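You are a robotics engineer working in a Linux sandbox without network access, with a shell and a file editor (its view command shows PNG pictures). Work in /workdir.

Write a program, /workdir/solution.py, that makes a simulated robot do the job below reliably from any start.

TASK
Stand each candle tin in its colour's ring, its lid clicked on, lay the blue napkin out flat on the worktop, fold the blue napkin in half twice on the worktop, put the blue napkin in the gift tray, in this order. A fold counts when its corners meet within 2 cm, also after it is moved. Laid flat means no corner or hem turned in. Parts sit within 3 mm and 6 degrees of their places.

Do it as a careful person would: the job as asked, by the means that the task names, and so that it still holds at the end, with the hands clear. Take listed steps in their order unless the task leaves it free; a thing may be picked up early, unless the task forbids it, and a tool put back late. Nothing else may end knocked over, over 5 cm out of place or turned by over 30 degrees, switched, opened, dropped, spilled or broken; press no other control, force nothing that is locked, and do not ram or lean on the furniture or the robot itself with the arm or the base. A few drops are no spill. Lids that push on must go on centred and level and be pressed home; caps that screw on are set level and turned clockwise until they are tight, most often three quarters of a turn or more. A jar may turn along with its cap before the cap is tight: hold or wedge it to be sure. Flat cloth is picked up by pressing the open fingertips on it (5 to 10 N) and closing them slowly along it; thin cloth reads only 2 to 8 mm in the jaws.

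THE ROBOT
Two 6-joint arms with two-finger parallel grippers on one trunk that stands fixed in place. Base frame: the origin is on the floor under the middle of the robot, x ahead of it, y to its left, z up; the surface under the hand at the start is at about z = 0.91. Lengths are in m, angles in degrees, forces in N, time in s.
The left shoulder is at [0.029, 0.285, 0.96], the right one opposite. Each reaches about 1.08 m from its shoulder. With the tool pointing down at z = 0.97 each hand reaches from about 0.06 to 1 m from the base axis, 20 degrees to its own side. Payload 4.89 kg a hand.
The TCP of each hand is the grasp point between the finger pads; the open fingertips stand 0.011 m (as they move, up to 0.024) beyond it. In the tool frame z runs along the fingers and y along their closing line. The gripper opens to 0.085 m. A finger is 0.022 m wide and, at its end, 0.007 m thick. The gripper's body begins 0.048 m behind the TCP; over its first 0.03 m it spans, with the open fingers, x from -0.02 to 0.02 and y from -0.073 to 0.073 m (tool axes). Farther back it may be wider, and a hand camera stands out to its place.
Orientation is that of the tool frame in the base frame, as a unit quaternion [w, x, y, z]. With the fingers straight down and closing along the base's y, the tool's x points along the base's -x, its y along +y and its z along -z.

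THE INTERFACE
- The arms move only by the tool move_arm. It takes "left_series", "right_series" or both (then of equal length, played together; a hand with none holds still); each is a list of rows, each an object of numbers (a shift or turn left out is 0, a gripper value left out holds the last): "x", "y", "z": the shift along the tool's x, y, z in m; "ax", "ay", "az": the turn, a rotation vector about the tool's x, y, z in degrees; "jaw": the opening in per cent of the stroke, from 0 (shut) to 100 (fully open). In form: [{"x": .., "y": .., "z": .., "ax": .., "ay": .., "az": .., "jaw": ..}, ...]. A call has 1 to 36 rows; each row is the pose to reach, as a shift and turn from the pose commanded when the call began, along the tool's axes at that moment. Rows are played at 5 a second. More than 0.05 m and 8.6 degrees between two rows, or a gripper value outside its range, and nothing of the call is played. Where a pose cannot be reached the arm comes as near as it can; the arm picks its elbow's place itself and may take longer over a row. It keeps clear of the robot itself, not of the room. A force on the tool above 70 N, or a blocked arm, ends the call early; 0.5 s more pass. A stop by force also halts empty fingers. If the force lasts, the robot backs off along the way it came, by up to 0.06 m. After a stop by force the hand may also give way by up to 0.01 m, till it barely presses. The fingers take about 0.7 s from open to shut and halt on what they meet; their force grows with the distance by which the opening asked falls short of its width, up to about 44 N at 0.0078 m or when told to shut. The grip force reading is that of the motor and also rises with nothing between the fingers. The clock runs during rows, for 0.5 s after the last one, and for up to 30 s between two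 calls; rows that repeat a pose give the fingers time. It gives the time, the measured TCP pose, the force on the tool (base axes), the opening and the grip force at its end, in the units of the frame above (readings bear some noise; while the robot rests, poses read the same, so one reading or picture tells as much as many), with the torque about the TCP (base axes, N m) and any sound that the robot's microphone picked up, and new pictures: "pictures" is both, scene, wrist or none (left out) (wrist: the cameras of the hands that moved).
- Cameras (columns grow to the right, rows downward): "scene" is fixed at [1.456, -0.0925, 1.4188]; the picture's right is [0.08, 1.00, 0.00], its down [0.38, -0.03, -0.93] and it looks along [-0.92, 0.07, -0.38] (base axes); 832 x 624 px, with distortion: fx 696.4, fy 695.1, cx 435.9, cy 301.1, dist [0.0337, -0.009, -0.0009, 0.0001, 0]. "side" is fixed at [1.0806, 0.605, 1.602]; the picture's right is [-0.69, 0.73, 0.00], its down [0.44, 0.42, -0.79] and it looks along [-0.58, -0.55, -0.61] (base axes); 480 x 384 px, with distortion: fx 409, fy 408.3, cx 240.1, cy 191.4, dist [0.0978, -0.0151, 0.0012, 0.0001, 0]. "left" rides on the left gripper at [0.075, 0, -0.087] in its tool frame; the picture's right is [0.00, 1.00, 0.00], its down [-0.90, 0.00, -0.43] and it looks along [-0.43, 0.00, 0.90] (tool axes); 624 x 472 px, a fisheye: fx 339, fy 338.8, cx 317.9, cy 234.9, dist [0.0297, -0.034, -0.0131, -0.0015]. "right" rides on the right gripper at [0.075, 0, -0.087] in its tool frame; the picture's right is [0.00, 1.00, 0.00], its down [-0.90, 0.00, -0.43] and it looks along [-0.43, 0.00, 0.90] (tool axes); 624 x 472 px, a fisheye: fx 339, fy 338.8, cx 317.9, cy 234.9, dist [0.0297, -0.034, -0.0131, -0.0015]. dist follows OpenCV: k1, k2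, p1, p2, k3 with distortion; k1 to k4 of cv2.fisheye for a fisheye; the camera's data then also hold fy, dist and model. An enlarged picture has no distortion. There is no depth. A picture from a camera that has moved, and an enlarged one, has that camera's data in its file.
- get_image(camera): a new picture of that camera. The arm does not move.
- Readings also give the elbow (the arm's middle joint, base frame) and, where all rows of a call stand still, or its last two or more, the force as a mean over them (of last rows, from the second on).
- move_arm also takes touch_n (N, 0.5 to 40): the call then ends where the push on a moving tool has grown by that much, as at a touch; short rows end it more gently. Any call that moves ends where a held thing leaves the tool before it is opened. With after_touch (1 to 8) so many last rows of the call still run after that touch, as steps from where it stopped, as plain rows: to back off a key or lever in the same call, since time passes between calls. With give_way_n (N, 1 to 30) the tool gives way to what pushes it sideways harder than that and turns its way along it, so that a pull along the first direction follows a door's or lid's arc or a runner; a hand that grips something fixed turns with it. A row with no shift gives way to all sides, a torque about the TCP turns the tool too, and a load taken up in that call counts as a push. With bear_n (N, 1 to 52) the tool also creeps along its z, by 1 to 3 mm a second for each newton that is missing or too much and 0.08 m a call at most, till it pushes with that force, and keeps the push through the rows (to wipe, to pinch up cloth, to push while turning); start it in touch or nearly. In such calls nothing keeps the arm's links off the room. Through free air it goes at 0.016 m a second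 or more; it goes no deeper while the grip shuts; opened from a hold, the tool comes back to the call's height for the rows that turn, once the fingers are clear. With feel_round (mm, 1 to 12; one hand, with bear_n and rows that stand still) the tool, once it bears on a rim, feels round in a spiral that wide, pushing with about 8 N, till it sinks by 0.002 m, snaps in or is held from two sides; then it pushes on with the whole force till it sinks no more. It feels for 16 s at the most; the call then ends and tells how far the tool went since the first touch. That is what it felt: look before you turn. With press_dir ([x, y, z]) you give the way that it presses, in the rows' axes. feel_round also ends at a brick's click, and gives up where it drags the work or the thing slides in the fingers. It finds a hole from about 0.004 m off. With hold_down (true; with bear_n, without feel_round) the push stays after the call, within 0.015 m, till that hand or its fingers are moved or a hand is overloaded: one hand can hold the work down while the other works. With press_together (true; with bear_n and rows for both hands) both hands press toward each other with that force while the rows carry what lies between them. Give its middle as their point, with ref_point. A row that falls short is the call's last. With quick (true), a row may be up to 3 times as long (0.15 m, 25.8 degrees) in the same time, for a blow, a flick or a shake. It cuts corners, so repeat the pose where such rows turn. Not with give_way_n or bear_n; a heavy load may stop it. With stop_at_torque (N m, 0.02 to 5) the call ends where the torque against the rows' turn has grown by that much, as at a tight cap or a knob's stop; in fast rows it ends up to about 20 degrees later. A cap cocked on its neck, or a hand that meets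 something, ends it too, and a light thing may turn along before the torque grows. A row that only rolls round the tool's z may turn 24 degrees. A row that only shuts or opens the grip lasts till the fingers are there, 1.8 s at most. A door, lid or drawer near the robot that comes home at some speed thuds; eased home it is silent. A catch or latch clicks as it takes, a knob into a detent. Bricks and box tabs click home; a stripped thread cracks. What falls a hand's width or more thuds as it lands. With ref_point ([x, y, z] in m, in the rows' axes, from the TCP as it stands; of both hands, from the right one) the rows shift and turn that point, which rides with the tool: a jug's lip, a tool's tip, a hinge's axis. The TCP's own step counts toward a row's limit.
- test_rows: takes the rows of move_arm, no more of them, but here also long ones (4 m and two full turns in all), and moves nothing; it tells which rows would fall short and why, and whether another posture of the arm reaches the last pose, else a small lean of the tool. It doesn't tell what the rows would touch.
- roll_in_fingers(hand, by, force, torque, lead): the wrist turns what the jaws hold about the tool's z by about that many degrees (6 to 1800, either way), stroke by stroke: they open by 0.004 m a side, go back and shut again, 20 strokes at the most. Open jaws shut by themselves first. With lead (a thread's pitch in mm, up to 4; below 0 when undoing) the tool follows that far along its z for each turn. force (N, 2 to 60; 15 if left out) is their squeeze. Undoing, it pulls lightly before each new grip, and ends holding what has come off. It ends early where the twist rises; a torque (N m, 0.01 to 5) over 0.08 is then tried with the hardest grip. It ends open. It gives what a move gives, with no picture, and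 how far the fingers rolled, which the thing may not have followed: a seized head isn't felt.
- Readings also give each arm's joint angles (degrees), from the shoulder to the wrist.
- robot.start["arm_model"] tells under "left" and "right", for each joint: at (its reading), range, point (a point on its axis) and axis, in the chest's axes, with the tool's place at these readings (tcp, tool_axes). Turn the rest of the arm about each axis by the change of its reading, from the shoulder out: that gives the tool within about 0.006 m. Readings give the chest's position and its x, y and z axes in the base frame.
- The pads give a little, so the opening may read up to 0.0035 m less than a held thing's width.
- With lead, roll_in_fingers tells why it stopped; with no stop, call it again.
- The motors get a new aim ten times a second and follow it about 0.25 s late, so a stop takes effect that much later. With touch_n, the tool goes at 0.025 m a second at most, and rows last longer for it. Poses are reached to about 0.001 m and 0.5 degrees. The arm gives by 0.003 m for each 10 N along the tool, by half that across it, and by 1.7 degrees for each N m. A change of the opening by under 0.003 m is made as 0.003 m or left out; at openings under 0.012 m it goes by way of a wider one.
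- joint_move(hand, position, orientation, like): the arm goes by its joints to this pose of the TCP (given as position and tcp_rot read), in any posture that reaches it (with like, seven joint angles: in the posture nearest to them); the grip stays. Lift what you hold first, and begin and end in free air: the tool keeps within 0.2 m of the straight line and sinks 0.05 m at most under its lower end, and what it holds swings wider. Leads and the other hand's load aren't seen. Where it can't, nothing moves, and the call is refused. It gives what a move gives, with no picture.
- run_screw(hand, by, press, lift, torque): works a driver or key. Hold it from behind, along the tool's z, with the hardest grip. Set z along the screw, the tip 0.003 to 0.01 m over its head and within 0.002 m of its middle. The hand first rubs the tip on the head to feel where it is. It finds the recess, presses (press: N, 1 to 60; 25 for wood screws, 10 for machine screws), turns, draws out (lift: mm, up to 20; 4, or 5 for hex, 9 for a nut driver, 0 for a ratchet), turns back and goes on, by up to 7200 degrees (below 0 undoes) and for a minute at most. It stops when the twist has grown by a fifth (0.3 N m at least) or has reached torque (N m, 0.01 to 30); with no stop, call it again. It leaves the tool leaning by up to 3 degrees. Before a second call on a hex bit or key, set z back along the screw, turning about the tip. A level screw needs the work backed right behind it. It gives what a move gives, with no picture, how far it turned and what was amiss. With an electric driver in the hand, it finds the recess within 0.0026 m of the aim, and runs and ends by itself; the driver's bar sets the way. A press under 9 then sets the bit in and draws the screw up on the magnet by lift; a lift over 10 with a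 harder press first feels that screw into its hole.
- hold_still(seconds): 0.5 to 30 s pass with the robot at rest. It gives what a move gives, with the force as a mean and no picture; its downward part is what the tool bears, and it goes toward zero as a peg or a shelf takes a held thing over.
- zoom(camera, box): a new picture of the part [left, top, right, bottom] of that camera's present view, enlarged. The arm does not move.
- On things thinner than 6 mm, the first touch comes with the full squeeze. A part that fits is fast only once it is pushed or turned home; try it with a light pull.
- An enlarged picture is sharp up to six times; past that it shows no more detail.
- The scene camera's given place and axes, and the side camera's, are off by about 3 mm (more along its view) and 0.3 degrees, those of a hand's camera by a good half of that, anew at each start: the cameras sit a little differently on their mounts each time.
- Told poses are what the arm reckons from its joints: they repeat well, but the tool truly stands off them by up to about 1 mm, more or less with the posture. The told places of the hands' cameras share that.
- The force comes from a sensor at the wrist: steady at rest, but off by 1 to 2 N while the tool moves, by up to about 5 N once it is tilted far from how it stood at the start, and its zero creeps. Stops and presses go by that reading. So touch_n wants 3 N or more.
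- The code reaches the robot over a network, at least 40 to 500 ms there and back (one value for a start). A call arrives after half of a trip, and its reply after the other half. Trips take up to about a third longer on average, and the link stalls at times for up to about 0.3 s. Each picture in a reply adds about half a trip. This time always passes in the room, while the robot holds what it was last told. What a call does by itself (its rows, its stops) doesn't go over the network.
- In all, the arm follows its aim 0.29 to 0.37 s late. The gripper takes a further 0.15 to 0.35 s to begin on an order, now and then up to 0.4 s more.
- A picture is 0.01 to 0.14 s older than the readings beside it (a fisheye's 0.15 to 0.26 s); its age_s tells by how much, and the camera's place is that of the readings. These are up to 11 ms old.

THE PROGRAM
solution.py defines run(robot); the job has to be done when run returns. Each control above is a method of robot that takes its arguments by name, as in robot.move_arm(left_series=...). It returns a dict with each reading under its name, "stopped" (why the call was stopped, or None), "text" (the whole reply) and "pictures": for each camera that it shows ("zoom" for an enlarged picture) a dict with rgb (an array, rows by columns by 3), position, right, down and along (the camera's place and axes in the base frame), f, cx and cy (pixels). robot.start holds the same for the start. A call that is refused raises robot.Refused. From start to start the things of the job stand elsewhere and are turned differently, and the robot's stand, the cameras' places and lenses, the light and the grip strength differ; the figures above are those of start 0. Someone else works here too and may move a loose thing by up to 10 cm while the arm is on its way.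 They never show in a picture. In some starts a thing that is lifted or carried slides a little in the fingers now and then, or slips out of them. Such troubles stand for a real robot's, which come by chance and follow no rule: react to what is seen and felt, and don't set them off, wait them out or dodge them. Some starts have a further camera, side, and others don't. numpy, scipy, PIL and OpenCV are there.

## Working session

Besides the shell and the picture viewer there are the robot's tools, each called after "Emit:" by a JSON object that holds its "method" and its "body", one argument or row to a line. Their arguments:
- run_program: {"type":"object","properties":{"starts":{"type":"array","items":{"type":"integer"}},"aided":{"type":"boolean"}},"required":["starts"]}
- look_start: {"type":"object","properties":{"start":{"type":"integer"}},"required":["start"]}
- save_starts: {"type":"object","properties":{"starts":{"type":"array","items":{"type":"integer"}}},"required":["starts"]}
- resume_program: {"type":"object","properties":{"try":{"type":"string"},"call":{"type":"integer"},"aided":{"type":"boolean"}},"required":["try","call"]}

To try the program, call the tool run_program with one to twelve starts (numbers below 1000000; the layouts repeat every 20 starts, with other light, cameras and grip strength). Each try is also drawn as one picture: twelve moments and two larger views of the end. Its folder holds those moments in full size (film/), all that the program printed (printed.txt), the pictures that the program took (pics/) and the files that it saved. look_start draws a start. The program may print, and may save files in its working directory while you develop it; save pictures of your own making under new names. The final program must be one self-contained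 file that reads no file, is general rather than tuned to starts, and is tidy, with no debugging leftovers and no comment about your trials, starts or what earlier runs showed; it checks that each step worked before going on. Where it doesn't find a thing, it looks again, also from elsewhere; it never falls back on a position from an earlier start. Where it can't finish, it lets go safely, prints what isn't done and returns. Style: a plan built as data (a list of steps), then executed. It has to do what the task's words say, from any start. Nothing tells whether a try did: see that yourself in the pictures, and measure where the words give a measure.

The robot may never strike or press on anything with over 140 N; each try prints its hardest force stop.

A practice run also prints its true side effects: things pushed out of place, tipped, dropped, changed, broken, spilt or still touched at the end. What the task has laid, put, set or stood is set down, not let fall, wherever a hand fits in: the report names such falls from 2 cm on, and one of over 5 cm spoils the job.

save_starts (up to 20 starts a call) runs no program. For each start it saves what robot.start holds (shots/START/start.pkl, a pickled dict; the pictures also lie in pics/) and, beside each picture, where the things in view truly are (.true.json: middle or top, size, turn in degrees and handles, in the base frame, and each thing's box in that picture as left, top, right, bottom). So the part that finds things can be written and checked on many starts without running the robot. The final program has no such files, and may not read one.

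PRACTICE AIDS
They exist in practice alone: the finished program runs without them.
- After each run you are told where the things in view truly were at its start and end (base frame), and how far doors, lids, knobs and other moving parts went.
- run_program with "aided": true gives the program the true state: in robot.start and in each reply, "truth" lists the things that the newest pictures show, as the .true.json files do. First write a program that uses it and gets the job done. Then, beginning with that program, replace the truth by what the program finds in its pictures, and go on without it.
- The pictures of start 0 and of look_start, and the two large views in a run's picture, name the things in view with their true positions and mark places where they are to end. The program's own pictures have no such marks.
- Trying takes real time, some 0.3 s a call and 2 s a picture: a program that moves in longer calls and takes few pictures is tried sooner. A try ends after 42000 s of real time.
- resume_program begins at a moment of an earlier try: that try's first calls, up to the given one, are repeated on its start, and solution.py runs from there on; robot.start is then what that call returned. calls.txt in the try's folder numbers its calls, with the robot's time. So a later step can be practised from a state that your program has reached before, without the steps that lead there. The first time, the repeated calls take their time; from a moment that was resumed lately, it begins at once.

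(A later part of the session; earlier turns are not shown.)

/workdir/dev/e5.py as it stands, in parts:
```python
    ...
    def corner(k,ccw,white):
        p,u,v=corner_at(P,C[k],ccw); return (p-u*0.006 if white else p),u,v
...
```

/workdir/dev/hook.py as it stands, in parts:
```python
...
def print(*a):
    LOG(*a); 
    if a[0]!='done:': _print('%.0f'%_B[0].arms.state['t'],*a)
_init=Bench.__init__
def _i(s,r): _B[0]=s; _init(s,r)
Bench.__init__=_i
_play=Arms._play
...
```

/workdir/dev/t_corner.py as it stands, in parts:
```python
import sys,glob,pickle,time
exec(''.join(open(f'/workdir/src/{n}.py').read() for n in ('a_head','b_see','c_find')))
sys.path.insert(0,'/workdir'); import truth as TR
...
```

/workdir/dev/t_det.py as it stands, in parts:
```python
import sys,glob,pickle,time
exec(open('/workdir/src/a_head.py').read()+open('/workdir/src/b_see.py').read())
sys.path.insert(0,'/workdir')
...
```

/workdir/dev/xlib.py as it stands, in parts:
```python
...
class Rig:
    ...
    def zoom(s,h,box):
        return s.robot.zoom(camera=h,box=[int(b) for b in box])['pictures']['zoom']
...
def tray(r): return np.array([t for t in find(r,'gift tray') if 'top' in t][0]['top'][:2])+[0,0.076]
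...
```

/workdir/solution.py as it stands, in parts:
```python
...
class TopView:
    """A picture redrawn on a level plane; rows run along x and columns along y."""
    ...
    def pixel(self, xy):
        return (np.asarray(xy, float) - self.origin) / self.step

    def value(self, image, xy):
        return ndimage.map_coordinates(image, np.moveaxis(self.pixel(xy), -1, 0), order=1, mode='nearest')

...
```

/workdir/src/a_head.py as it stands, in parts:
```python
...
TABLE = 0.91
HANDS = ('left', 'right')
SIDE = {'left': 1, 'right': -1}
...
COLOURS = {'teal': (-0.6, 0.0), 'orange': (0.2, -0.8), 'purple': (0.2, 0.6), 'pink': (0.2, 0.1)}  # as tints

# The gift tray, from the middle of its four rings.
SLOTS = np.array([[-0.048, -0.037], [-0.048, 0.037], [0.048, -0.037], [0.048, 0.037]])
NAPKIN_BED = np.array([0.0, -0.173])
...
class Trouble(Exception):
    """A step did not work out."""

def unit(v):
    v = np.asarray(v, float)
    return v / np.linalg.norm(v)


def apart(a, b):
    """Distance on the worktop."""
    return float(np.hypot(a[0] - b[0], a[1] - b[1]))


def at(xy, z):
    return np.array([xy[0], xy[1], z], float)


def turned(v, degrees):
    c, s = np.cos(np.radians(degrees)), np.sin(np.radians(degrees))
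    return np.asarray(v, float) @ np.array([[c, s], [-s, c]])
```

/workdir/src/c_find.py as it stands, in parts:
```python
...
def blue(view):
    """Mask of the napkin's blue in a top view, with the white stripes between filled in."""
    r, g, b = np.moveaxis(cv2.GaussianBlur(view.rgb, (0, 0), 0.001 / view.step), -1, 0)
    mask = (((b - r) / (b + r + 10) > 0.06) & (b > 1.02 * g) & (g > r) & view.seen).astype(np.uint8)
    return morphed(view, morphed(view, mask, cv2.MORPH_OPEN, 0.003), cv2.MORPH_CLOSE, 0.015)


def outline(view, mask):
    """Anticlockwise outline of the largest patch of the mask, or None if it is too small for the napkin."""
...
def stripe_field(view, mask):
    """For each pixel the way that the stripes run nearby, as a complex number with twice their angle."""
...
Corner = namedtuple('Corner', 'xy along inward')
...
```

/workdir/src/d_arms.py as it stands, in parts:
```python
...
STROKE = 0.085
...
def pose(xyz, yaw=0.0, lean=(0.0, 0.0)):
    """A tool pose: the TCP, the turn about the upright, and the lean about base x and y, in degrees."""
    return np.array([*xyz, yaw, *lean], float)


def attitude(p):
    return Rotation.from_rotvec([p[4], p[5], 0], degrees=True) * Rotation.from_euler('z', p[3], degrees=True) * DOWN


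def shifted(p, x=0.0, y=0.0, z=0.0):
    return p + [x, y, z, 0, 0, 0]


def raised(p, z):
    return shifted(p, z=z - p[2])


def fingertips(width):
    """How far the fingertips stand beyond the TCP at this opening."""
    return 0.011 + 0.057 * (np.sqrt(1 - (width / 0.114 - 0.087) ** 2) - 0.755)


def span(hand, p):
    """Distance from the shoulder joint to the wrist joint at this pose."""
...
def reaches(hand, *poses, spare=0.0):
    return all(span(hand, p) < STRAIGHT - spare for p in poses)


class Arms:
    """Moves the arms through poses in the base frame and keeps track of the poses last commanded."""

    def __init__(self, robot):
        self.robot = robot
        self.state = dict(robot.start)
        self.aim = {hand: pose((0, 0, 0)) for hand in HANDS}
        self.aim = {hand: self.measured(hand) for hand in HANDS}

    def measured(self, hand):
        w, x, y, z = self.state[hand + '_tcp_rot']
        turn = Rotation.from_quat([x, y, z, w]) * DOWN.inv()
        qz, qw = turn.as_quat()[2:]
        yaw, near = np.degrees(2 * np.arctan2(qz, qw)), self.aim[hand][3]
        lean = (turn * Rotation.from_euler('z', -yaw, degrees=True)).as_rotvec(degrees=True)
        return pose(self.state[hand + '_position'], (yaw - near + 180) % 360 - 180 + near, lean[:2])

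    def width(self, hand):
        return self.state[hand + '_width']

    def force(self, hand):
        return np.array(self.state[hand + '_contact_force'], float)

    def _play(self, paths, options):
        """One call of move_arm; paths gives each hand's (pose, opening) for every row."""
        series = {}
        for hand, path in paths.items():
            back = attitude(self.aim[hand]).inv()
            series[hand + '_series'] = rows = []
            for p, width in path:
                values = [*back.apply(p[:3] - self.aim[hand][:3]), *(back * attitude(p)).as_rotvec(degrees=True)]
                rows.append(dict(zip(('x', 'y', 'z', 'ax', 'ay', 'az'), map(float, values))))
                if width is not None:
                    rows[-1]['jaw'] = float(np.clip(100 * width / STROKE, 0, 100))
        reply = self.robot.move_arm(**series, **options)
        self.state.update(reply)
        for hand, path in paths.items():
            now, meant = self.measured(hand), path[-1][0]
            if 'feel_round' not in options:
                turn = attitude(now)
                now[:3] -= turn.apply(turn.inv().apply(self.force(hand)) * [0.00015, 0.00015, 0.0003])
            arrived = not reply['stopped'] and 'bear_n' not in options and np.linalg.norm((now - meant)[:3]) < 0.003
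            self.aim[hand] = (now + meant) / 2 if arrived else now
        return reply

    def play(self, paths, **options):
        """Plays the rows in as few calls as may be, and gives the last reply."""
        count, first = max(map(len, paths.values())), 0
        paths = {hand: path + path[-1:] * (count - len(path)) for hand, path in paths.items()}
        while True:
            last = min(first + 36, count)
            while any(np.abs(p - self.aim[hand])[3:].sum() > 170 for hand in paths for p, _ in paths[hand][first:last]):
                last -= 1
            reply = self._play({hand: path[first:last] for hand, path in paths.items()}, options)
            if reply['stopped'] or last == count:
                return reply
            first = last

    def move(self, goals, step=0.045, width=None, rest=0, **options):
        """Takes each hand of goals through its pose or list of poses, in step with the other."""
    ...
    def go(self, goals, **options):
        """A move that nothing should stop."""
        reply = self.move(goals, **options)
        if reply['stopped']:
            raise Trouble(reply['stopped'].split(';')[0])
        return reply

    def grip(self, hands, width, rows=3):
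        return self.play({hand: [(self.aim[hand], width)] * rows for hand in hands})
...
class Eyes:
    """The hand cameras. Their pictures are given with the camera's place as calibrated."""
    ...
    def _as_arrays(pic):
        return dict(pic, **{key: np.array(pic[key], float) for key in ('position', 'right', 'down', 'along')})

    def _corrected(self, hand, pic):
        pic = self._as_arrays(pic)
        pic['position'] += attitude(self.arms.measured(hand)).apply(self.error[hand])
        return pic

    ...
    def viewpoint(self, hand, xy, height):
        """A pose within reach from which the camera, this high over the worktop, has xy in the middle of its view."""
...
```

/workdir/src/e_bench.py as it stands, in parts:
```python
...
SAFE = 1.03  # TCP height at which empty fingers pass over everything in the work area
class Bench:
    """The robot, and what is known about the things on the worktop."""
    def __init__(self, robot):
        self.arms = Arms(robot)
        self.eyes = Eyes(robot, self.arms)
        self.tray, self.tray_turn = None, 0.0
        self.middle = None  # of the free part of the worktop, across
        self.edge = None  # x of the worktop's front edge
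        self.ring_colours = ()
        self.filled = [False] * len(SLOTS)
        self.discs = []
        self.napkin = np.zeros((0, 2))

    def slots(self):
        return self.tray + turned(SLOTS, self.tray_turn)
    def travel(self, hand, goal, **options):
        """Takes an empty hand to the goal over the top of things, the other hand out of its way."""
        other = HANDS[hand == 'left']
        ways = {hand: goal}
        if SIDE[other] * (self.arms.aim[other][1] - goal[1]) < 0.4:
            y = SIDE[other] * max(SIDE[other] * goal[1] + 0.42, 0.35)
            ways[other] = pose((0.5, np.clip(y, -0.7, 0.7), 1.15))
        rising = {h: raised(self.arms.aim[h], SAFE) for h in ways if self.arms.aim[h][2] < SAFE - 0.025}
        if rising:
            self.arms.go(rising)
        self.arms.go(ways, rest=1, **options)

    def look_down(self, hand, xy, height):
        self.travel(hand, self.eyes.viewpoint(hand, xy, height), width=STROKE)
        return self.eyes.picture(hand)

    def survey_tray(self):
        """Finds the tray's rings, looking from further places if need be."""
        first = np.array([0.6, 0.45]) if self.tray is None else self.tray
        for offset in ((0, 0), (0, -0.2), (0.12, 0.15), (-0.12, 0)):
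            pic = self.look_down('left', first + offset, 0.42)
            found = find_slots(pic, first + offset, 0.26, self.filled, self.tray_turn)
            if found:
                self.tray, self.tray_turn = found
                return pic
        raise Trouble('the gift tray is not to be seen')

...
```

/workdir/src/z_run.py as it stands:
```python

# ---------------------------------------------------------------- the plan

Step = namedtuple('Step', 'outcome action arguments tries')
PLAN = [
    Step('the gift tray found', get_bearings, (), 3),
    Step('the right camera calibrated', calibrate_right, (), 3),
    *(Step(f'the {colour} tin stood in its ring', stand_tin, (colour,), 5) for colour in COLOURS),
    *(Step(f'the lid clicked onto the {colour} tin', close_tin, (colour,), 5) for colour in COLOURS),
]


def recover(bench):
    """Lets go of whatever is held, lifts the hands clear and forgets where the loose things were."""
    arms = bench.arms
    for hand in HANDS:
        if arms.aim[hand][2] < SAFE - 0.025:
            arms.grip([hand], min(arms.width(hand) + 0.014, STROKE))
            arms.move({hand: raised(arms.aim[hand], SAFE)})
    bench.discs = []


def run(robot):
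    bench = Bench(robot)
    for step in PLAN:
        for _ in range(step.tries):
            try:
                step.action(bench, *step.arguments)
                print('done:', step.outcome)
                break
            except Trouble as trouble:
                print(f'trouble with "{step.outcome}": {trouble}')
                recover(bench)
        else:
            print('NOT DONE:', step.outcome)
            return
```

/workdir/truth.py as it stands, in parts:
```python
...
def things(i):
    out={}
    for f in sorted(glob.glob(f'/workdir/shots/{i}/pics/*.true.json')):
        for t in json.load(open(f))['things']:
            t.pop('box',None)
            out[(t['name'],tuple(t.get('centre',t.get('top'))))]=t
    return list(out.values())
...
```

View /workdir/v/t.jpg

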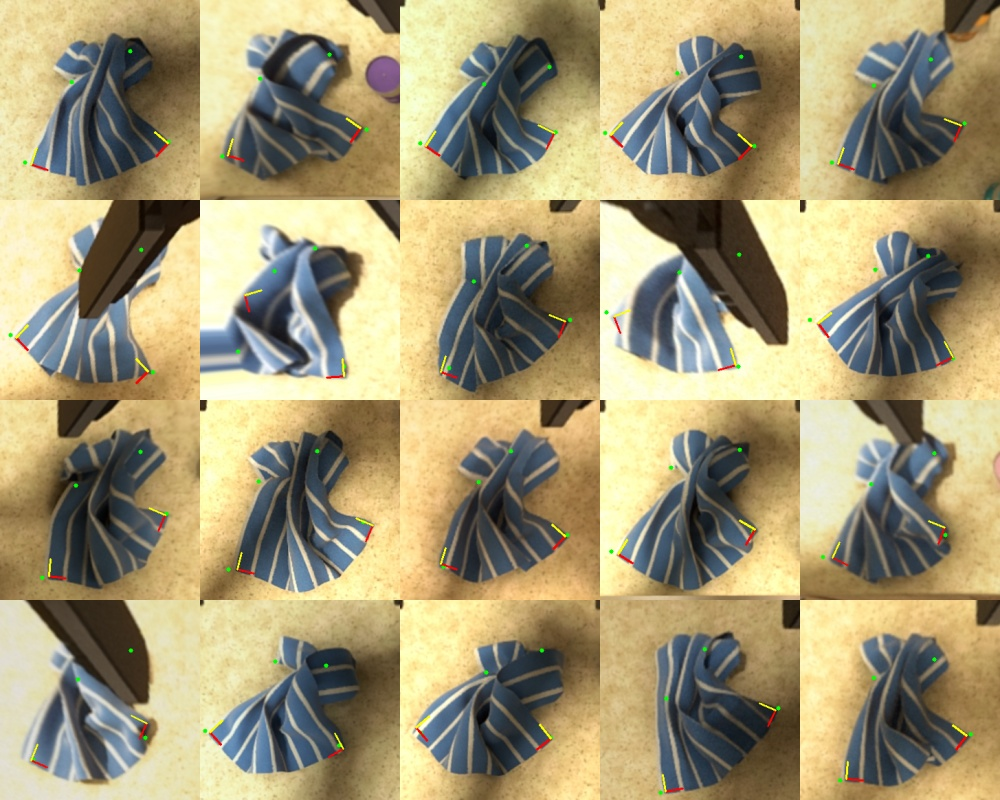

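```bash
cd /workdir && python - <<'E'
s=open('src/a_head.py').read()
s=s.replace('''
# The gift tray,''','''NAPKIN = 0.285  # its side
STRIPE = 0.0065  # width of its white stripes; one of them runs along an edge

# The gift tray,''')
s=s.replace('''def unit(v):''','''class Rumpled(Trouble):
    """The napkin is out of shape and has to be laid flat again."""


def unit(v):''')
s=s.replace('''def turned(v''','''def heading(v):
    return float(np.degrees(np.arctan2(v[1], v[0])))


def turned(v''')
open('src/a_head.py','w').write(s)

s=open('src/c_find.py').read()
s+='''

class Cloth:
    """The napkin as seen from above. Its corners are in the order near left, near right, far right, far left."""

    def __init__(self, view, mask, points):
        self.view, self.mask, self.points = view, mask, points
        box = cv2.boxPoints(cv2.minAreaRect(points.astype(np.float32) * 1000)) / 1000
        self.centre = box.mean(0).astype(float)
        self.turn = (heading(box[1] - box[0]) + 45) % 90 - 45
        local = turned(points - self.centre, -self.turn)
        self.size = np.ptp(local, axis=0)
        signs = np.array([[-1, 1], [-1, -1], [1, -1], [1, 1]])
        self.corners = points[np.argmax(local @ signs.T, axis=0)]
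        self.area = cv2.contourArea(points.astype(np.float32))
        quad = self.corners.astype(np.float32)
        self.bulge = max(abs(cv2.pointPolygonTest(quad, tuple(map(float, p)), True)) for p in points[::3])
        self.sides = np.linalg.norm(np.roll(self.corners, -1, axis=0) - self.corners, axis=1)

    def band(self, side, inner, outer):
        """Median colour of a band outside the side that runs from this corner to the next."""
        a, b = self.corners[side], self.corners[(side + 1) % 4]
        out = turned(unit(b - a), -90)
        reach, along = (self.points - a) @ out, (self.points - a) @ unit(b - a) / apart(a, b)
        edge = self.points[(np.abs(reach) < 0.015) & (np.abs(along - 0.5) < 0.4)]
        spots = edge[:, None] + np.linspace(inner, outer, 3)[:, None] * out
        return np.array([np.median(self.view.value(self.view.rgb[..., k], spots)) for k in range(3)])

    def white_side(self):
        """Which side has the white stripe outside the blue."""
        stripes = stripe_field(self.view, self.mask)[self.mask > 0].mean() * np.exp(-2j * np.radians(self.turn))
        sides = (1, 3) if stripes.real > 0 else (0, 2)

        def whiteness(side):
            near, far = (np.log(self.band(side, *band) + 10) for band in ((0.002, 0.0045), (0.010, 0.014)))
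            return (near - far) @ [-1, 0, 1]
        return max(sides, key=whiteness)

    def true_corners(self):
        side, corners = self.white_side(), self.corners.copy()
        ends = [side, (side + 1) % 4]
        corners[ends] += STRIPE * turned(unit(corners[ends[1]] - corners[ends[0]]), -90)
        return corners
'''
open('src/c_find.py','w').write(s)

s=open('src/d_arms.py').read()
s=s.replace('''class Arms:''','''def by_tips(tips, width, yaw, lean=(0.0, 0.0)):
    """The pose that has the point midway between the fingertips at tips."""
    p = pose(tips, yaw, lean)
    return shifted(p, *-attitude(p).apply([0, 0, fingertips(width)]))


def within_reach(hand, p):
    """The pose, leaning away from the shoulder as far as it has to for the arm to get there."""
    outward = unit(p[:2] - [0.06, 0.42 * SIDE[hand]])
    leaning = (p + [0, 0, 0, 0, outward[1] * lean, -outward[0] * lean] for lean in range(0, 46, 3))
    return next((q for q in leaning if reaches(hand, q)), p)


class Arms:''')
s=s.replace('''            if 'feel_round' not in options:
                turn = attitude(now)
                now[:3] -= turn.apply(turn.inv().apply(self.force(hand)) * [0.00015, 0.00015, 0.0003])
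            arrived = not reply['stopped'] and 'bear_n' not in options and np.linalg.norm((now - meant)[:3]) < 0.003
            self.aim[hand] = (now + meant) / 2 if arrived else now
''','''            if 'feel_round' not in options:
                turn, give = attitude(now), [0.00015, 0.00015, 0.00045 if 'bear_n' in options else 0.0003]
                now[:3] -= turn.apply(turn.inv().apply(self.force(hand)) * give)
            if reply['stopped'] or 'bear_n' in options or np.linalg.norm((now - meant)[:3]) > 0.004:
                self.aim[hand] = now
            elif not np.allclose(meant, self.aim[hand]):
                self.aim[hand] = (now + meant) / 2
''')
s=s.replace('''            if reply['stopped'] or last == count:
''','''            if reply['stopped'] or last == count or self.short({h: path[last - 1][0] for h, path in paths.items()}):
''')
s=s.replace('''    def play(self, paths''','''    def short(self, goals):
        return any(np.linalg.norm((self.aim[hand] - goal)[:3]) > 0.01 for hand, goal in goals.items())

    def play(self, paths''')
s=s.replace('''            raise Trouble(reply['stopped'].split(';')[0])
''','''            raise Trouble(reply['stopped'].split(';')[0])
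        if self.short({hand: np.atleast_2d(way)[-1] for hand, way in goals.items()}):
            raise Trouble('the arm did not get there')
''')
open('src/d_arms.py','w').write(s)
E
cat > src/g_napkin.py <<'E'


# ---------------------------------------------------------------- the napkin

OVERHANG = 0.024  # how far the napkin's end stands over the worktop's edge to be gripped


def lane(bench):
    """y of the middle of the strip of worktop on which the napkin is worked."""
    return bench.tray[1] - 0.475


def look_at_napkin(bench, xy=None, height=0.42):
    """Finds the napkin and looks at it from straight above."""
    home = np.array([bench.edge + 0.16, lane(bench)])
    for guess in (home if xy is None else xy, home + [0, 0.22], home - [0, 0.25], home + [0.18, 0]):
        for _ in range(3):
            pic = bench.look_down('left' if guess[1] > -0.08 else 'right', guess, height)
            view = TopView(pic, guess, 0.3, TABLE + 0.002)
            mask = blue(view) * (view.xy[..., 0] > bench.edge - 0.06)
            points = outline(view, mask)
            if points is None:
                break
            cloth = Cloth(view, mask, points)
            LOGCLOTH(cloth)
            if apart(cloth.centre, guess) < 0.06:
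                return cloth
            guess = cloth.centre
    raise Trouble('the napkin is not to be seen')


def lies_as(cloth, long, short):
    """Whether the outline is a clean rectangle of this size."""
    sides = sorted((cloth.sides[:2] + cloth.sides[2:]) / 2)
    return (cloth.bulge < 0.012 and np.abs(cloth.sides[:2] - cloth.sides[2:]).max() < 0.02
            and np.abs(np.array(sides) - [short, long] + 0.004).max() < 0.014)


def on_top(xy, width, yaw, height=0.0, lean=(0.0, 0.0)):
    """The pose with the fingertips this high over the worktop."""
    return by_tips(at(xy, TABLE + height + 0.011 * np.sin(np.radians(np.hypot(*lean)))), width, yaw, lean)


def come_down(bench, spots, width):
    """Brings the fingertips of the hands just over their spots, given as (xy, yaw)."""
    arms = bench.arms
    goals = {hand: within_reach(hand, on_top(xy, width, yaw, 0.004)) for hand, (xy, yaw) in spots.items()}
    above = {hand: within_reach(hand, shifted(goal, z=0.06)) for hand, goal in goals.items()}
    if len(goals) == 1:
        bench.travel(*next(iter(above.items())), width=width)
    else:
        arms.go({hand: [within_reach(hand, raised(p, SAFE + 0.03)), p] for hand, p in above.items()}, width=width)
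    arms.move({hand: shifted(goal, z=0.015) for hand, goal in goals.items()}, step=0.02)
    arms.move(goals, step=0.008)


def pinch(bench, spots, width):
    """Presses the open fingertips on the cloth and closes them along it."""
    arms = bench.arms
    come_down(bench, spots, width)
    widths = [width] * 3 + [*np.linspace(width, 0, 6)[1:], 0, 0]
    arms.play({hand: [(arms.aim[hand], w) for w in widths] for hand in spots}, bear_n=7)
    a = [(arms.width(h), arms.state[h + '_finger_force']) for h in spots]
    arms.move({hand: shifted(arms.measured(hand), z=0.002) for hand in spots}, width=0.0, rest=2)
    LOG('pinch', a, [(arms.width(h), arms.state[h + '_finger_force']) for h in spots])
    check_held(arms, spots, 'the fingers did not take the cloth')


def check_held(arms, hands, complaint='the cloth slipped out of the fingers'):
    LOG('held', [(arms.width(h), arms.state[h + '_finger_force'], np.round(arms.force(h), 1).tolist()) for h in hands])
    if any(arms.width(hand) < 0.0008 for hand in hands):
        raise Trouble(complaint)


def pair(middle, height, half, turn=0.0, lean=0.0):
    """Both hands, half from the middle on either side, with the cameras outward."""
    return {hand: within_reach(hand, by_tips(at(middle + turned([0, side * half], turn), TABLE + height),
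                                             0, turn - 90 * side, (0, lean))) for hand, side in SIDE.items()}


def go_through(arms, stations, **options):
    return arms.go({hand: [station[hand] for station in stations] for hand in stations[0]}, **options)


def pair_of(spots):
    """Middle, half distance and turn of two spots."""
    left, right = spots['left'][0], spots['right'][0]
    return (left + right) / 2, apart(left, right) / 2, heading(turned(left - right, -90))


def pull_taut(arms, place, half):
    """Draws the hands apart till the cloth between them is taut; place gives their poses for a half distance."""
    arms.move(place(half), step=0.004, touch_n=3)
    check_held(arms, HANDS)
    tips = [arms.measured(h)[:3] + attitude(arms.measured(h)).apply([0, 0, fingertips(0)]) for h in HANDS]
    return apart(*tips) / 2 - 0.0015


def shake_out(bench, cloth):
    """Lifts the napkin by the ends of a hem, draws it taut, and trails it over the worktop and a little beyond."""
    arms, y = bench.arms, lane(bench)
    corners = sorted(find_hem(cloth.view, cloth.mask), key=lambda corner: -corner.xy[1])
    spots = {hand: (c.xy + 0.011 * c.along + 0.011 * c.inward, heading(turned(c.along, 90 * SIDE[hand])) - 90 * SIDE[hand])
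             for hand, c in zip(HANDS, corners)}
    LOG('hem', spots)
    pinch(bench, spots, 0.032)
    middle, half, turn = pair_of(spots)
    arms.go({hand: within_reach(hand, shifted(arms.aim[hand], z=0.06)) for hand in HANDS}, step=0.03)
    high = np.array([bench.edge + 0.2, y])
    go_through(arms, [pair(middle + (high - middle) * t, 0.08 + 0.215 * t, half, turn * (1 - t), -20 * t)
                      for t in (0.3, 0.65, 1)], step=0.04)
    check_held(arms, HANDS)
    half = pull_taut(arms, lambda h: pair(high, 0.295, h, lean=-20), 0.145)
    LOG('half', half); SNAP('1hang', at(high, 1.07))
    way = ((0.31, 0.29, -35), (0.31, 0.285, -35), (0.27, 0.225, -30), (0.12, 0.05, -5), (0.02, 0.01, 0), (-0.04, 0.002, 0))
    go_through(arms, [pair([bench.edge + x, y], z, half, lean=lean) for x, z, lean in way], step=0.03)
    check_held(arms, HANDS)
    arms.go(pair([bench.edge - 0.05, y], 0.002, half), width=0.035, rest=2)
    arms.go({hand: raised(arms.aim[hand], SAFE) for hand in HANDS})


def slide_back(bench, cloth):
    """Draws the spread napkin by its far corners till all of it lies on the worktop."""
    arms = bench.arms
    inward = {hand: turned([-0.018, -0.018 * side], cloth.turn) for hand, side in SIDE.items()}
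    come_down(bench, {hand: (cloth.corners[k] + inward[hand], 0) for hand, k in zip(HANDS, (3, 2))}, 0.0)
    shift = bench.edge + NAPKIN + 0.018 - cloth.corners[2:, 0].min()
    ends = {hand: within_reach(hand, shifted(arms.aim[hand], x=shift, y=0.003 * SIDE[hand])) for hand in HANDS}
    arms.play({hand: [(arms.aim[hand], None)] * 2 for hand in HANDS}, bear_n=3.5)
    arms.move({hand: raised(end, arms.aim[hand][2]) for hand, end in ends.items()}, step=0.012, bear_n=3.5)
    arms.go({hand: within_reach(hand, raised(arms.aim[hand], SAFE)) for hand in HANDS})


def lay_flat(bench):
    cloth = look_at_napkin(bench)
    if not lies_as(cloth, NAPKIN, NAPKIN):
        shake_out(bench, cloth)
        cloth = look_at_napkin(bench, np.array([bench.edge + 0.11, lane(bench)]))
    if cloth.corners[:2, 0].min() < bench.edge + 0.005 and cloth.area > 0.6 * NAPKIN ** 2:
        slide_back(bench, cloth)
        cloth = look_at_napkin(bench)
    if not lies_as(cloth, NAPKIN, NAPKIN):
        raise Trouble('it does not lie flat yet')
    bench.cloth = cloth


def last_seen(bench, long, short):
    """The napkin as the step before left it or, after a trouble, as it is now."""
    cloth, bench.cloth = bench.cloth or look_at_napkin(bench), None
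    if not lies_as(cloth, long, short):
        raise Rumpled('it is out of shape')
    return cloth


def outer_hand(bench):
    return 'left' if lane(bench) > 0 else 'right'


def fold_once(bench):
    """Lifts the napkin along its middle line and lays it down doubled, one end over the worktop's edge."""
    arms, y, side = bench.arms, lane(bench), SIDE[outer_hand(bench)]
    corners = last_seen(bench, NAPKIN, NAPKIN).true_corners()
    left, right = corners[[0, 3]].mean(0), corners[[1, 2]].mean(0)
    across = unit(left - right)
    spots = {hand: (xy - 0.013 * SIDE[hand] * across, heading(turned(across, -90)) - 90 * SIDE[hand])
             for hand, xy in zip(HANDS, (left, right))}
    pinch(bench, spots, 0.036)
    middle, half, turn = pair_of(spots)
    arms.go(pair(middle, 0.165, half, turn), step=0.025)
    half = pull_taut(arms, lambda h: pair(middle, 0.165, h, turn), half + 0.008)
    LOG('half', half)
    x = bench.edge - OVERHANG + NAPKIN / 2
    start, end = np.array([x, y - 0.075 * side]), -90 * side
    go_through(arms, [pair(middle + (start - middle) * t, 0.165, half, turn + (end - turn) * t)
                      for t in np.linspace(0, 1, 9)[1:]], rest=2)
    check_held(arms, HANDS); SNAP('2hang', at(start, 1.0))
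    way = ((0.0, 0.137), (0.04, 0.115), (0.09, 0.078), (0.14, 0.027), (0.185, 0.006))
    go_through(arms, [pair(start + [0, side * run], z, half, end) for run, z in way], step=0.02)
    check_held(arms, HANDS)
    arms.go({hand: shifted(arms.aim[hand], y=0.008 * side) for hand in HANDS}, width=0.02, rest=2)
    arms.go({hand: within_reach(hand, raised(arms.aim[hand], SAFE)) for hand in HANDS}, step=0.025)
    arms.go(pair([bench.edge + 0.1, y], 0.17, 0.2, 0))
    bench.cloth = look_at_napkin(bench, np.array([x, y + 0.055 * side]))
    if not lies_as(bench.cloth, NAPKIN, NAPKIN / 2):
        raise Rumpled('the corners do not meet')


def fold_again(bench):
    """Grips the overhanging end and turns it over onto the far end like a page."""
    arms, hand = bench.arms, outer_hand(bench)
    cloth = last_seen(bench, NAPKIN, NAPKIN / 2)
    corners = cloth.true_corners()
    near, far = corners[:2].mean(0), corners[2:].mean(0)
    way = unit(far - near)
    depth = bench.edge - 0.005 - near[0]
    LOG('depth', depth, near, far)
    if not 0.009 < depth < 0.035:
        raise Rumpled('its end does not stand over the edge')

    def held(run, z, lean, width=0.0):
        return by_tips(at(near + way * run, TABLE + z), width, heading(way) - 90 * SIDE[hand], turned(way, 90) * lean)

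    grip = held(depth, 0.005, -55)
    bench.travel(hand, shifted(grip, x=-0.05, z=0.08), width=0.05)
    arms.go({hand: [shifted(grip, x=-0.045, z=-0.012), shifted(grip, z=-0.012)]}, step=0.015)
    arms.go({hand: grip}, step=0.006); WRIST('3open', hand)
    arms.play({hand: [(arms.aim[hand], w) for w in (0.04, 0.03, 0.02, 0.01, 0, 0, 0, 0)]})
    check_held(arms, [hand], 'the fingers did not take the cloth'); WRIST('4shut', hand)
    length = apart(near, far)
    flap, stations = length / 2 - depth, []
    last = next((lean for lean in range(40, 0, -5) if reaches(hand, held(length - depth + 0.03, 0.04, lean))), 0)
    for angle in np.radians(np.arange(15, 181, 15)):
        lean = min(-55 + 0.8 * np.degrees(angle), last)
        stations.append(held(length / 2 - flap * np.cos(angle), 0.011 + 0.8 * flap * np.sin(angle), lean))
    stations[-1] = held(length - depth - 0.003, 0.011, last)
    arms.go({hand: stations[:6]}, step=0.02); SNAP('5turn', at(near + way * .14, .96)); WRIST('5turn', hand)
    arms.go({hand: stations[6:]}, step=0.02)
    check_held(arms, [hand]); WRIST('6laid', hand); LOG('last lean', last)
    arms.go({hand: held(length - depth, 0.015, last, 0.014)}, width=0.014, rest=2); WRIST('7open', hand)
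    arms.go({hand: held(length + 0.012, 0.03, last, 0.014)}, step=0.01)
    arms.go({hand: within_reach(hand, pose(at(far, SAFE), arms.aim[hand][3]))})
    bench.cloth = look_at_napkin(bench, far - way * NAPKIN / 4, 0.3)
    if not lies_as(bench.cloth, NAPKIN / 2, NAPKIN / 2):
        raise Rumpled('the corners do not meet')


def put_in_tray(bench):
    """Picks the folded napkin up by its crease and trails it over the rim into the tray."""
    arms = bench.arms
    cloth = last_seen(bench, NAPKIN / 2, NAPKIN / 2)
    way = turned([1, 0], cloth.turn)
    crease = cloth.corners[:2].mean(0)
    pinch(bench, {'left': (crease + 0.0135 * way, cloth.turn + 90)}, 0.045)
    bed = bench.tray + turned(NAPKIN_BED, bench.tray_turn)

    def over_bed(run, z):
        return on_top(bed + turned([0, run], bench.tray_turn), 0, bench.tray_turn, z)

    arms.go({'left': [on_top(crease + run * way, 0, cloth.turn + 90, z) for run, z in ((0.02, 0.06), (0.05, 0.15))]}, step=0.025)
    arms.go({'left': over_bed(-0.15, 0.15)}, step=0.03, rest=1)
    check_held(arms, ['left']); SNAP('8hang', at(bed - [0, .12], .98))
    arms.go({'left': [over_bed(*stop) for stop in ((-0.1, 0.105), (-0.03, 0.07), (0.03, 0.035), (0.061, 0.016))]}, step=0.02)
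    check_held(arms, ['left'])
    arms.go({'left': shifted(arms.aim['left'], y=0.004)}, width=0.028, rest=2)
    arms.go({'left': raised(arms.aim['left'], SAFE)}, step=0.025)
    cloth = look_at_napkin(bench, bed, 0.3)
    LOG('in bed', np.round(cloth.centre - bed, 3))
E
python - <<'E'
s=open('/workdir/src/e_bench.py').read()
s=s.replace("        self.napkin = np.zeros((0, 2))\n","        self.napkin = np.zeros((0, 2))\n        self.cloth = None\n")
s=s.replace("rising = {h: raised(self.arms.aim[h], SAFE) for","rising = {h: within_reach(h, raised(self.arms.aim[h], SAFE)) for")
open('/workdir/src/e_bench.py','w').write(s)
open('/workdir/src/z_run.py','w').write('''

# ---------------------------------------------------------------- the plan

Step = namedtuple('Step', 'outcome action arguments tries')
LAY_FLAT = Step('the napkin laid out flat', lay_flat, (), 12)
PLAN = [
    Step('the gift tray found', get_bearings, (), 3),
    Step('the right camera calibrated', calibrate_right, (), 3),
    *(Step(f'the {colour} tin stood in its ring', stand_tin, (colour,), 5) for colour in COLOURS),
    *(Step(f'the lid clicked onto the {colour} tin', close_tin, (colour,), 5) for colour in COLOURS),
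    LAY_FLAT,
    Step('the napkin folded once', fold_once, (), 9),
    Step('the napkin folded twice', fold_again, (), 7),
    Step('the napkin put in the tray', put_in_tray, (), 7),
]


def recover(bench):
    """Lets go of whatever is held, lifts the hands clear and forgets where the loose things were."""
    arms = bench.arms
    for hand in HANDS:
        arms.grip([hand], min(arms.width(hand) + 0.014, STROKE))
    for hand in HANDS:
        if arms.aim[hand][2] < SAFE - 0.025:
            arms.move({hand: within_reach(hand, raised(arms.aim[hand], SAFE))})
    bench.discs, bench.cloth = [], None


def run(robot):
    bench, number, tried = Bench(robot), 0, [0] * len(PLAN)
    while number < len(PLAN) and tried[number] < PLAN[number].tries:
        step = PLAN[number]
        tried[number] += 1
        try:
            step.action(bench, *step.arguments)
            print('done:', step.outcome)
            number += 1
        except Trouble as trouble:
            print(f'trouble with "{step.outcome}": {trouble}')
            recover(bench)
            if isinstance(trouble, Rumpled):
                number = PLAN.index(LAY_FLAT)
    for step in PLAN[number:]:
        print('NOT DONE:', step.outcome)
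''')
s=open('/workdir/dev/hook.py').read()
s=s.replace("def _i(s,r): _B[0]=s; _init(s,r)","def _i(s,r): _B[0]=s; _init(s,r)\n_TRUTH=[None]")
s+='''
def _pic(s,hand):
    r=s.robot.get_image(camera=hand); n=[t for t in r.get('truth',[]) if t['name']=='blue napkin']; _TRUTH[0]=n[0] if n else None
    return s._corrected(hand,r['pictures'][hand])
Eyes.picture=_pic
def LOGCLOTH(c):
    N=_TRUTH[0]; step=[f.function for f in __import__('inspect').stack(0) if f.function in ('lay_flat','fold_once','fold_again','put_in_tray')]
    try: w=c.white_side()
    except Exception as e: w=-1
    LOG('CLOTH q%d'%_N[0],step[:1],'sides',np.round(c.sides*1000).astype(int),'bulge %.0f area %.3f turn %.0f white %d'%(c.bulge*1000,c.area/NAPKIN**2,c.turn,w),np.round(c.corners*1000).astype(int).tolist())
    if N:
        C=np.array(N['own_corners']); D=np.linalg.norm(C[:,None]-C[None],axis=-1)
        LOG('  TRUE',np.round(C*1000).astype(int).tolist(),'open',N['lies_open'],'top',N['top_z'],'d',np.round(np.sort(D[np.triu_indices(4,1)])*1000).astype(int))
    im=np.ascontiguousarray(c.view.rgb[::-1,::-1,::-1].astype(np.uint8)); px=lambda p: tuple(int(a) for a in (600-c.view.pixel(p))[::-1])
    for k in c.corners: cv2.circle(im,px(k),2,(0,0,255),-1)
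    for k in (N['own_corners'] if N else []): cv2.circle(im,px(k[:2]),2,(0,255,0),-1)
    cv2.imwrite('c%03d_%s.jpg'%(_N[0],step[0] if step else ''),im[100:-100,100:-100])
def SNAP(name,point,half=0.2):
    robot=_B[0].arms.robot; W,H=832,624; p=_SCENE
    d=point-p['position']; uv=np.array([p['f']*(d@p['right'])/(d@p['along'])+p['cx'],p['f']*(d@p['down'])/(d@p['along'])+p['cy']]); r=half*p['f']/np.linalg.norm(d)
    u=np.clip(uv[0],r,W-r); v=np.clip(uv[1],r,H-r)
    cv2.imwrite('s%03d_%s.jpg'%(_N[0],name),robot.zoom(camera='scene',box=[int(a) for a in (u-r,v-r,u+r,v+r)])['pictures']['zoom']['rgb'][:,:,::-1])
def WRIST(name,h):
    cv2.imwrite('w%03d_%s.jpg'%(_N[0],name),(255*(_B[0].arms.robot.get_image(camera=h)['pictures'][h]['rgb'][60:420,130:500,::-1]/255.)**0.7).astype(np.uint8))
_run2=run
def run(robot):
    global _SCENE
    _SCENE=Eyes._as_arrays((robot.start['pictures'].get('scene') or robot.get_image(camera='scene')['pictures']['scene']))
    _run2(robot)
'''
open('/workdir/dev/hook.py','w').write(s)
open('/workdir/dev/naponly.py','w').write('''
LAY_FLAT=LAY_FLAT._replace(tries=3)
PLAN=PLAN[:2]+[LAY_FLAT]+[s._replace(tries=2) for s in PLAN[-3:]]
_rec=recover
def recover(b):
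    _rec(b)
    if b.arms.state['t']>330: PLAN[:]=[s._replace(tries=0) for s in PLAN]; globals()['LAY_FLAT']=PLAN[2]
''')
E
cat src/[a-g]_*.py src/z_run.py dev/hook.py dev/naponly.py > solution.py && python -c "import solution" && cat > dev/fake.py <<'E'
# kinematic stand-in for the robot: checks row limits and code paths only
import sys,numpy as np
sys.path.insert(0,'/workdir'); import truth as TR
from scipy.spatial.transform import Rotation as R
class Fake:
    class Refused(Exception): pass
    def __init__(s,i):
        s.start=TR.start(i); s.st=dict(s.start); s.n=0
    def move_arm(s,**k):
        n=0
        for h in ('left','right'):
            rows=k.get(h+'_series')
            if not rows: continue
            assert len(rows)<=36; n=len(rows)
            w,x,y,z=s.st[h+'_tcp_rot']; Q=R.from_quat([x,y,z,w]); pv=np.zeros(3); rv=R.identity()
            for r in rows:
                v=np.array([r.get(a,0) for a in 'xyz']); q=R.from_rotvec([r.get('a'+a,0) for a in 'xyz'],degrees=True)
                assert np.linalg.norm(v-pv)<.05,(v,pv); assert np.degrees((rv.inv()*q).magnitude())<8.6; pv,rv=v,q
                if 'jaw' in r: s.st[h+'_width']=max(r['jaw']*.00085,.002)
            s.st[h+'_position']=(np.array(s.st[h+'_position'])+Q.apply(pv)).tolist(); x,y,z,w=(Q*rv).as_quat(); s.st[h+'_tcp_rot']=[w,x,y,z]
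        s.st['t']+=n*.2+.7; s.n+=1
        return dict(s.st,stopped=None,text='')
E
cat > dev/t_path.py <<'E'
import sys,os; sys.path.insert(0,'/workdir/dev'); from fake import *
exec(''.join(open(f'/workdir/src/{n}').read() for n in sorted(os.listdir('/workdir/src'))))
LOG=SNAP=WRIST=lambda *a:None
class C:
    def __init__(s,c,a,b): s.corners=np.array(c)+np.array([[-a,b],[-a,-b],[a,-b],[a,b]])/2; s.turn=0; s.area=a*b; s.centre=np.array(c); s.view=s.mask=None
    def true_corners(s): return s.corners
lies_as=lambda *a:True
op=Arms._play; worst={}
def pl(s,paths,o):
    for h,p in paths.items():
        for q,_ in p: worst[stage]=max(worst.get(stage,(0,)),(round(span(h,q),3),h,np.round(q,2).tolist()))
    return op(s,paths,o)
Arms._play=pl
for i in (0,4,5,8,11,18,19):
    T=[t for t in TR.things(i) if t['name']=='gift tray' and 'top' in t][0]['top']; r=Fake(i); b=Bench(r); b.tray=np.array([T[0],T[1]+.173]); b.edge=T[0]-.145; y=lane(b); sd=SIDE[outer_hand(b)]
    def look_at_napkin(bench,xy=None,height=.42):
        xy=np.array([b.edge+.16,y]) if xy is None else xy; bench.travel('left' if xy[1]>-.08 else 'right',bench.eyes.viewpoint('left' if xy[1]>-.08 else 'right',xy,height)); return C(xy,.1,.1)
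    find_hem=lambda *a:[Corner(np.array([b.edge+.08,y+.1]),turned([0,-1],-30),turned([1,0],-30)),Corner(np.array([b.edge+.13,y-.09]),turned([0,1],50),turned([1,0],50))]
    worst={}
    stage='shake'; shake_out(b,look_at_napkin(b))
    stage='slide'; look_at_napkin(b); slide_back(b,C([b.edge+.09,y],.285,.285))
    stage='f1'; look_at_napkin(b); b.cloth=C([b.edge+.16,y],.285,.285); fold_once(b)
    stage='f2'; b.cloth=C([b.edge+.1185,y+.055*sd],.285,.1425); fold_again(b)
    stage='put'; b.cloth=C([b.edge+.19,y+.055*sd],.1425,.1425); put_in_tray(b)
    print(i,round(r.st['t']),r.n,{k:v if v[0]>.812 else v[0] for k,v in worst.items()})
E
python dev/t_path.py
```

```text
0 123 54 {'shake': np.float64(0.762), 'slide': np.float64(0.762), 'f1': np.float64(0.774), 'f2': np.float64(0.807), 'put': np.float64(0.688)}
4 124 54 {'shake': np.float64(0.786), 'slide': np.float64(0.799), 'f1': np.float64(0.809), 'f2': np.float64(0.808), 'put': np.float64(0.766)}
5 123 54 {'shake': np.float64(0.782), 'slide': np.float64(0.804), 'f1': np.float64(0.808), 'f2': np.float64(0.793), 'put': (np.float64(0.819), 'left', [0.73, -0.09, 1.08, 90.0, 0.0, 0.0])}
8 124 54 {'shake': np.float64(0.762), 'slide': np.float64(0.795), 'f1': np.float64(0.807), 'f2': np.float64(0.802), 'put': np.float64(0.784)}
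11 124 54 {'shake': np.float64(0.693), 'slide': np.float64(0.693), 'f1': np.float64(0.693), 'f2': np.float64(0.748), 'put': np.float64(0.721)}
18 124 54 {'shake': np.float64(0.713), 'slide': np.float64(0.713), 'f1': np.float64(0.714), 'f2': np.float64(0.786), 'put': np.float64(0.634)}
19 123 54 {'shake': np.float64(0.785), 'slide': np.float64(0.785), 'f1': np.float64(0.8), 'f2': np.float64(0.8), 'put': (np.float64(0.813), 'left', [0.68, -0.14, 1.08, 90.0, 0.0, 0.0])}
```

```bash
cd /workdir && python - <<'E'
s=open('src/g_napkin.py').read()
s=s.replace("""    arms.go({'left': [on_top(crease + run * way, 0, cloth.turn + 90, z) for run, z in ((0.02, 0.06), (0.05, 0.15))]}, step=0.025)
""","""    rise = [on_top(crease + run * way, 0, cloth.turn + 90, z) for run, z in ((0.02, 0.06), (0.04, 0.15))]
    arms.go({'left': [within_reach('left', p) for p in rise]}, step=0.025)
""")
open('src/g_napkin.py','w').write(s)
E
echo 'cat src/[a-g]_*.py src/z_run.py dev/hook.py $@ > solution.py && python -c "import solution"' > mk.sh; chmod +x mk.sh; ./mk.sh dev/naponly.py
```

```text
(no output)
```

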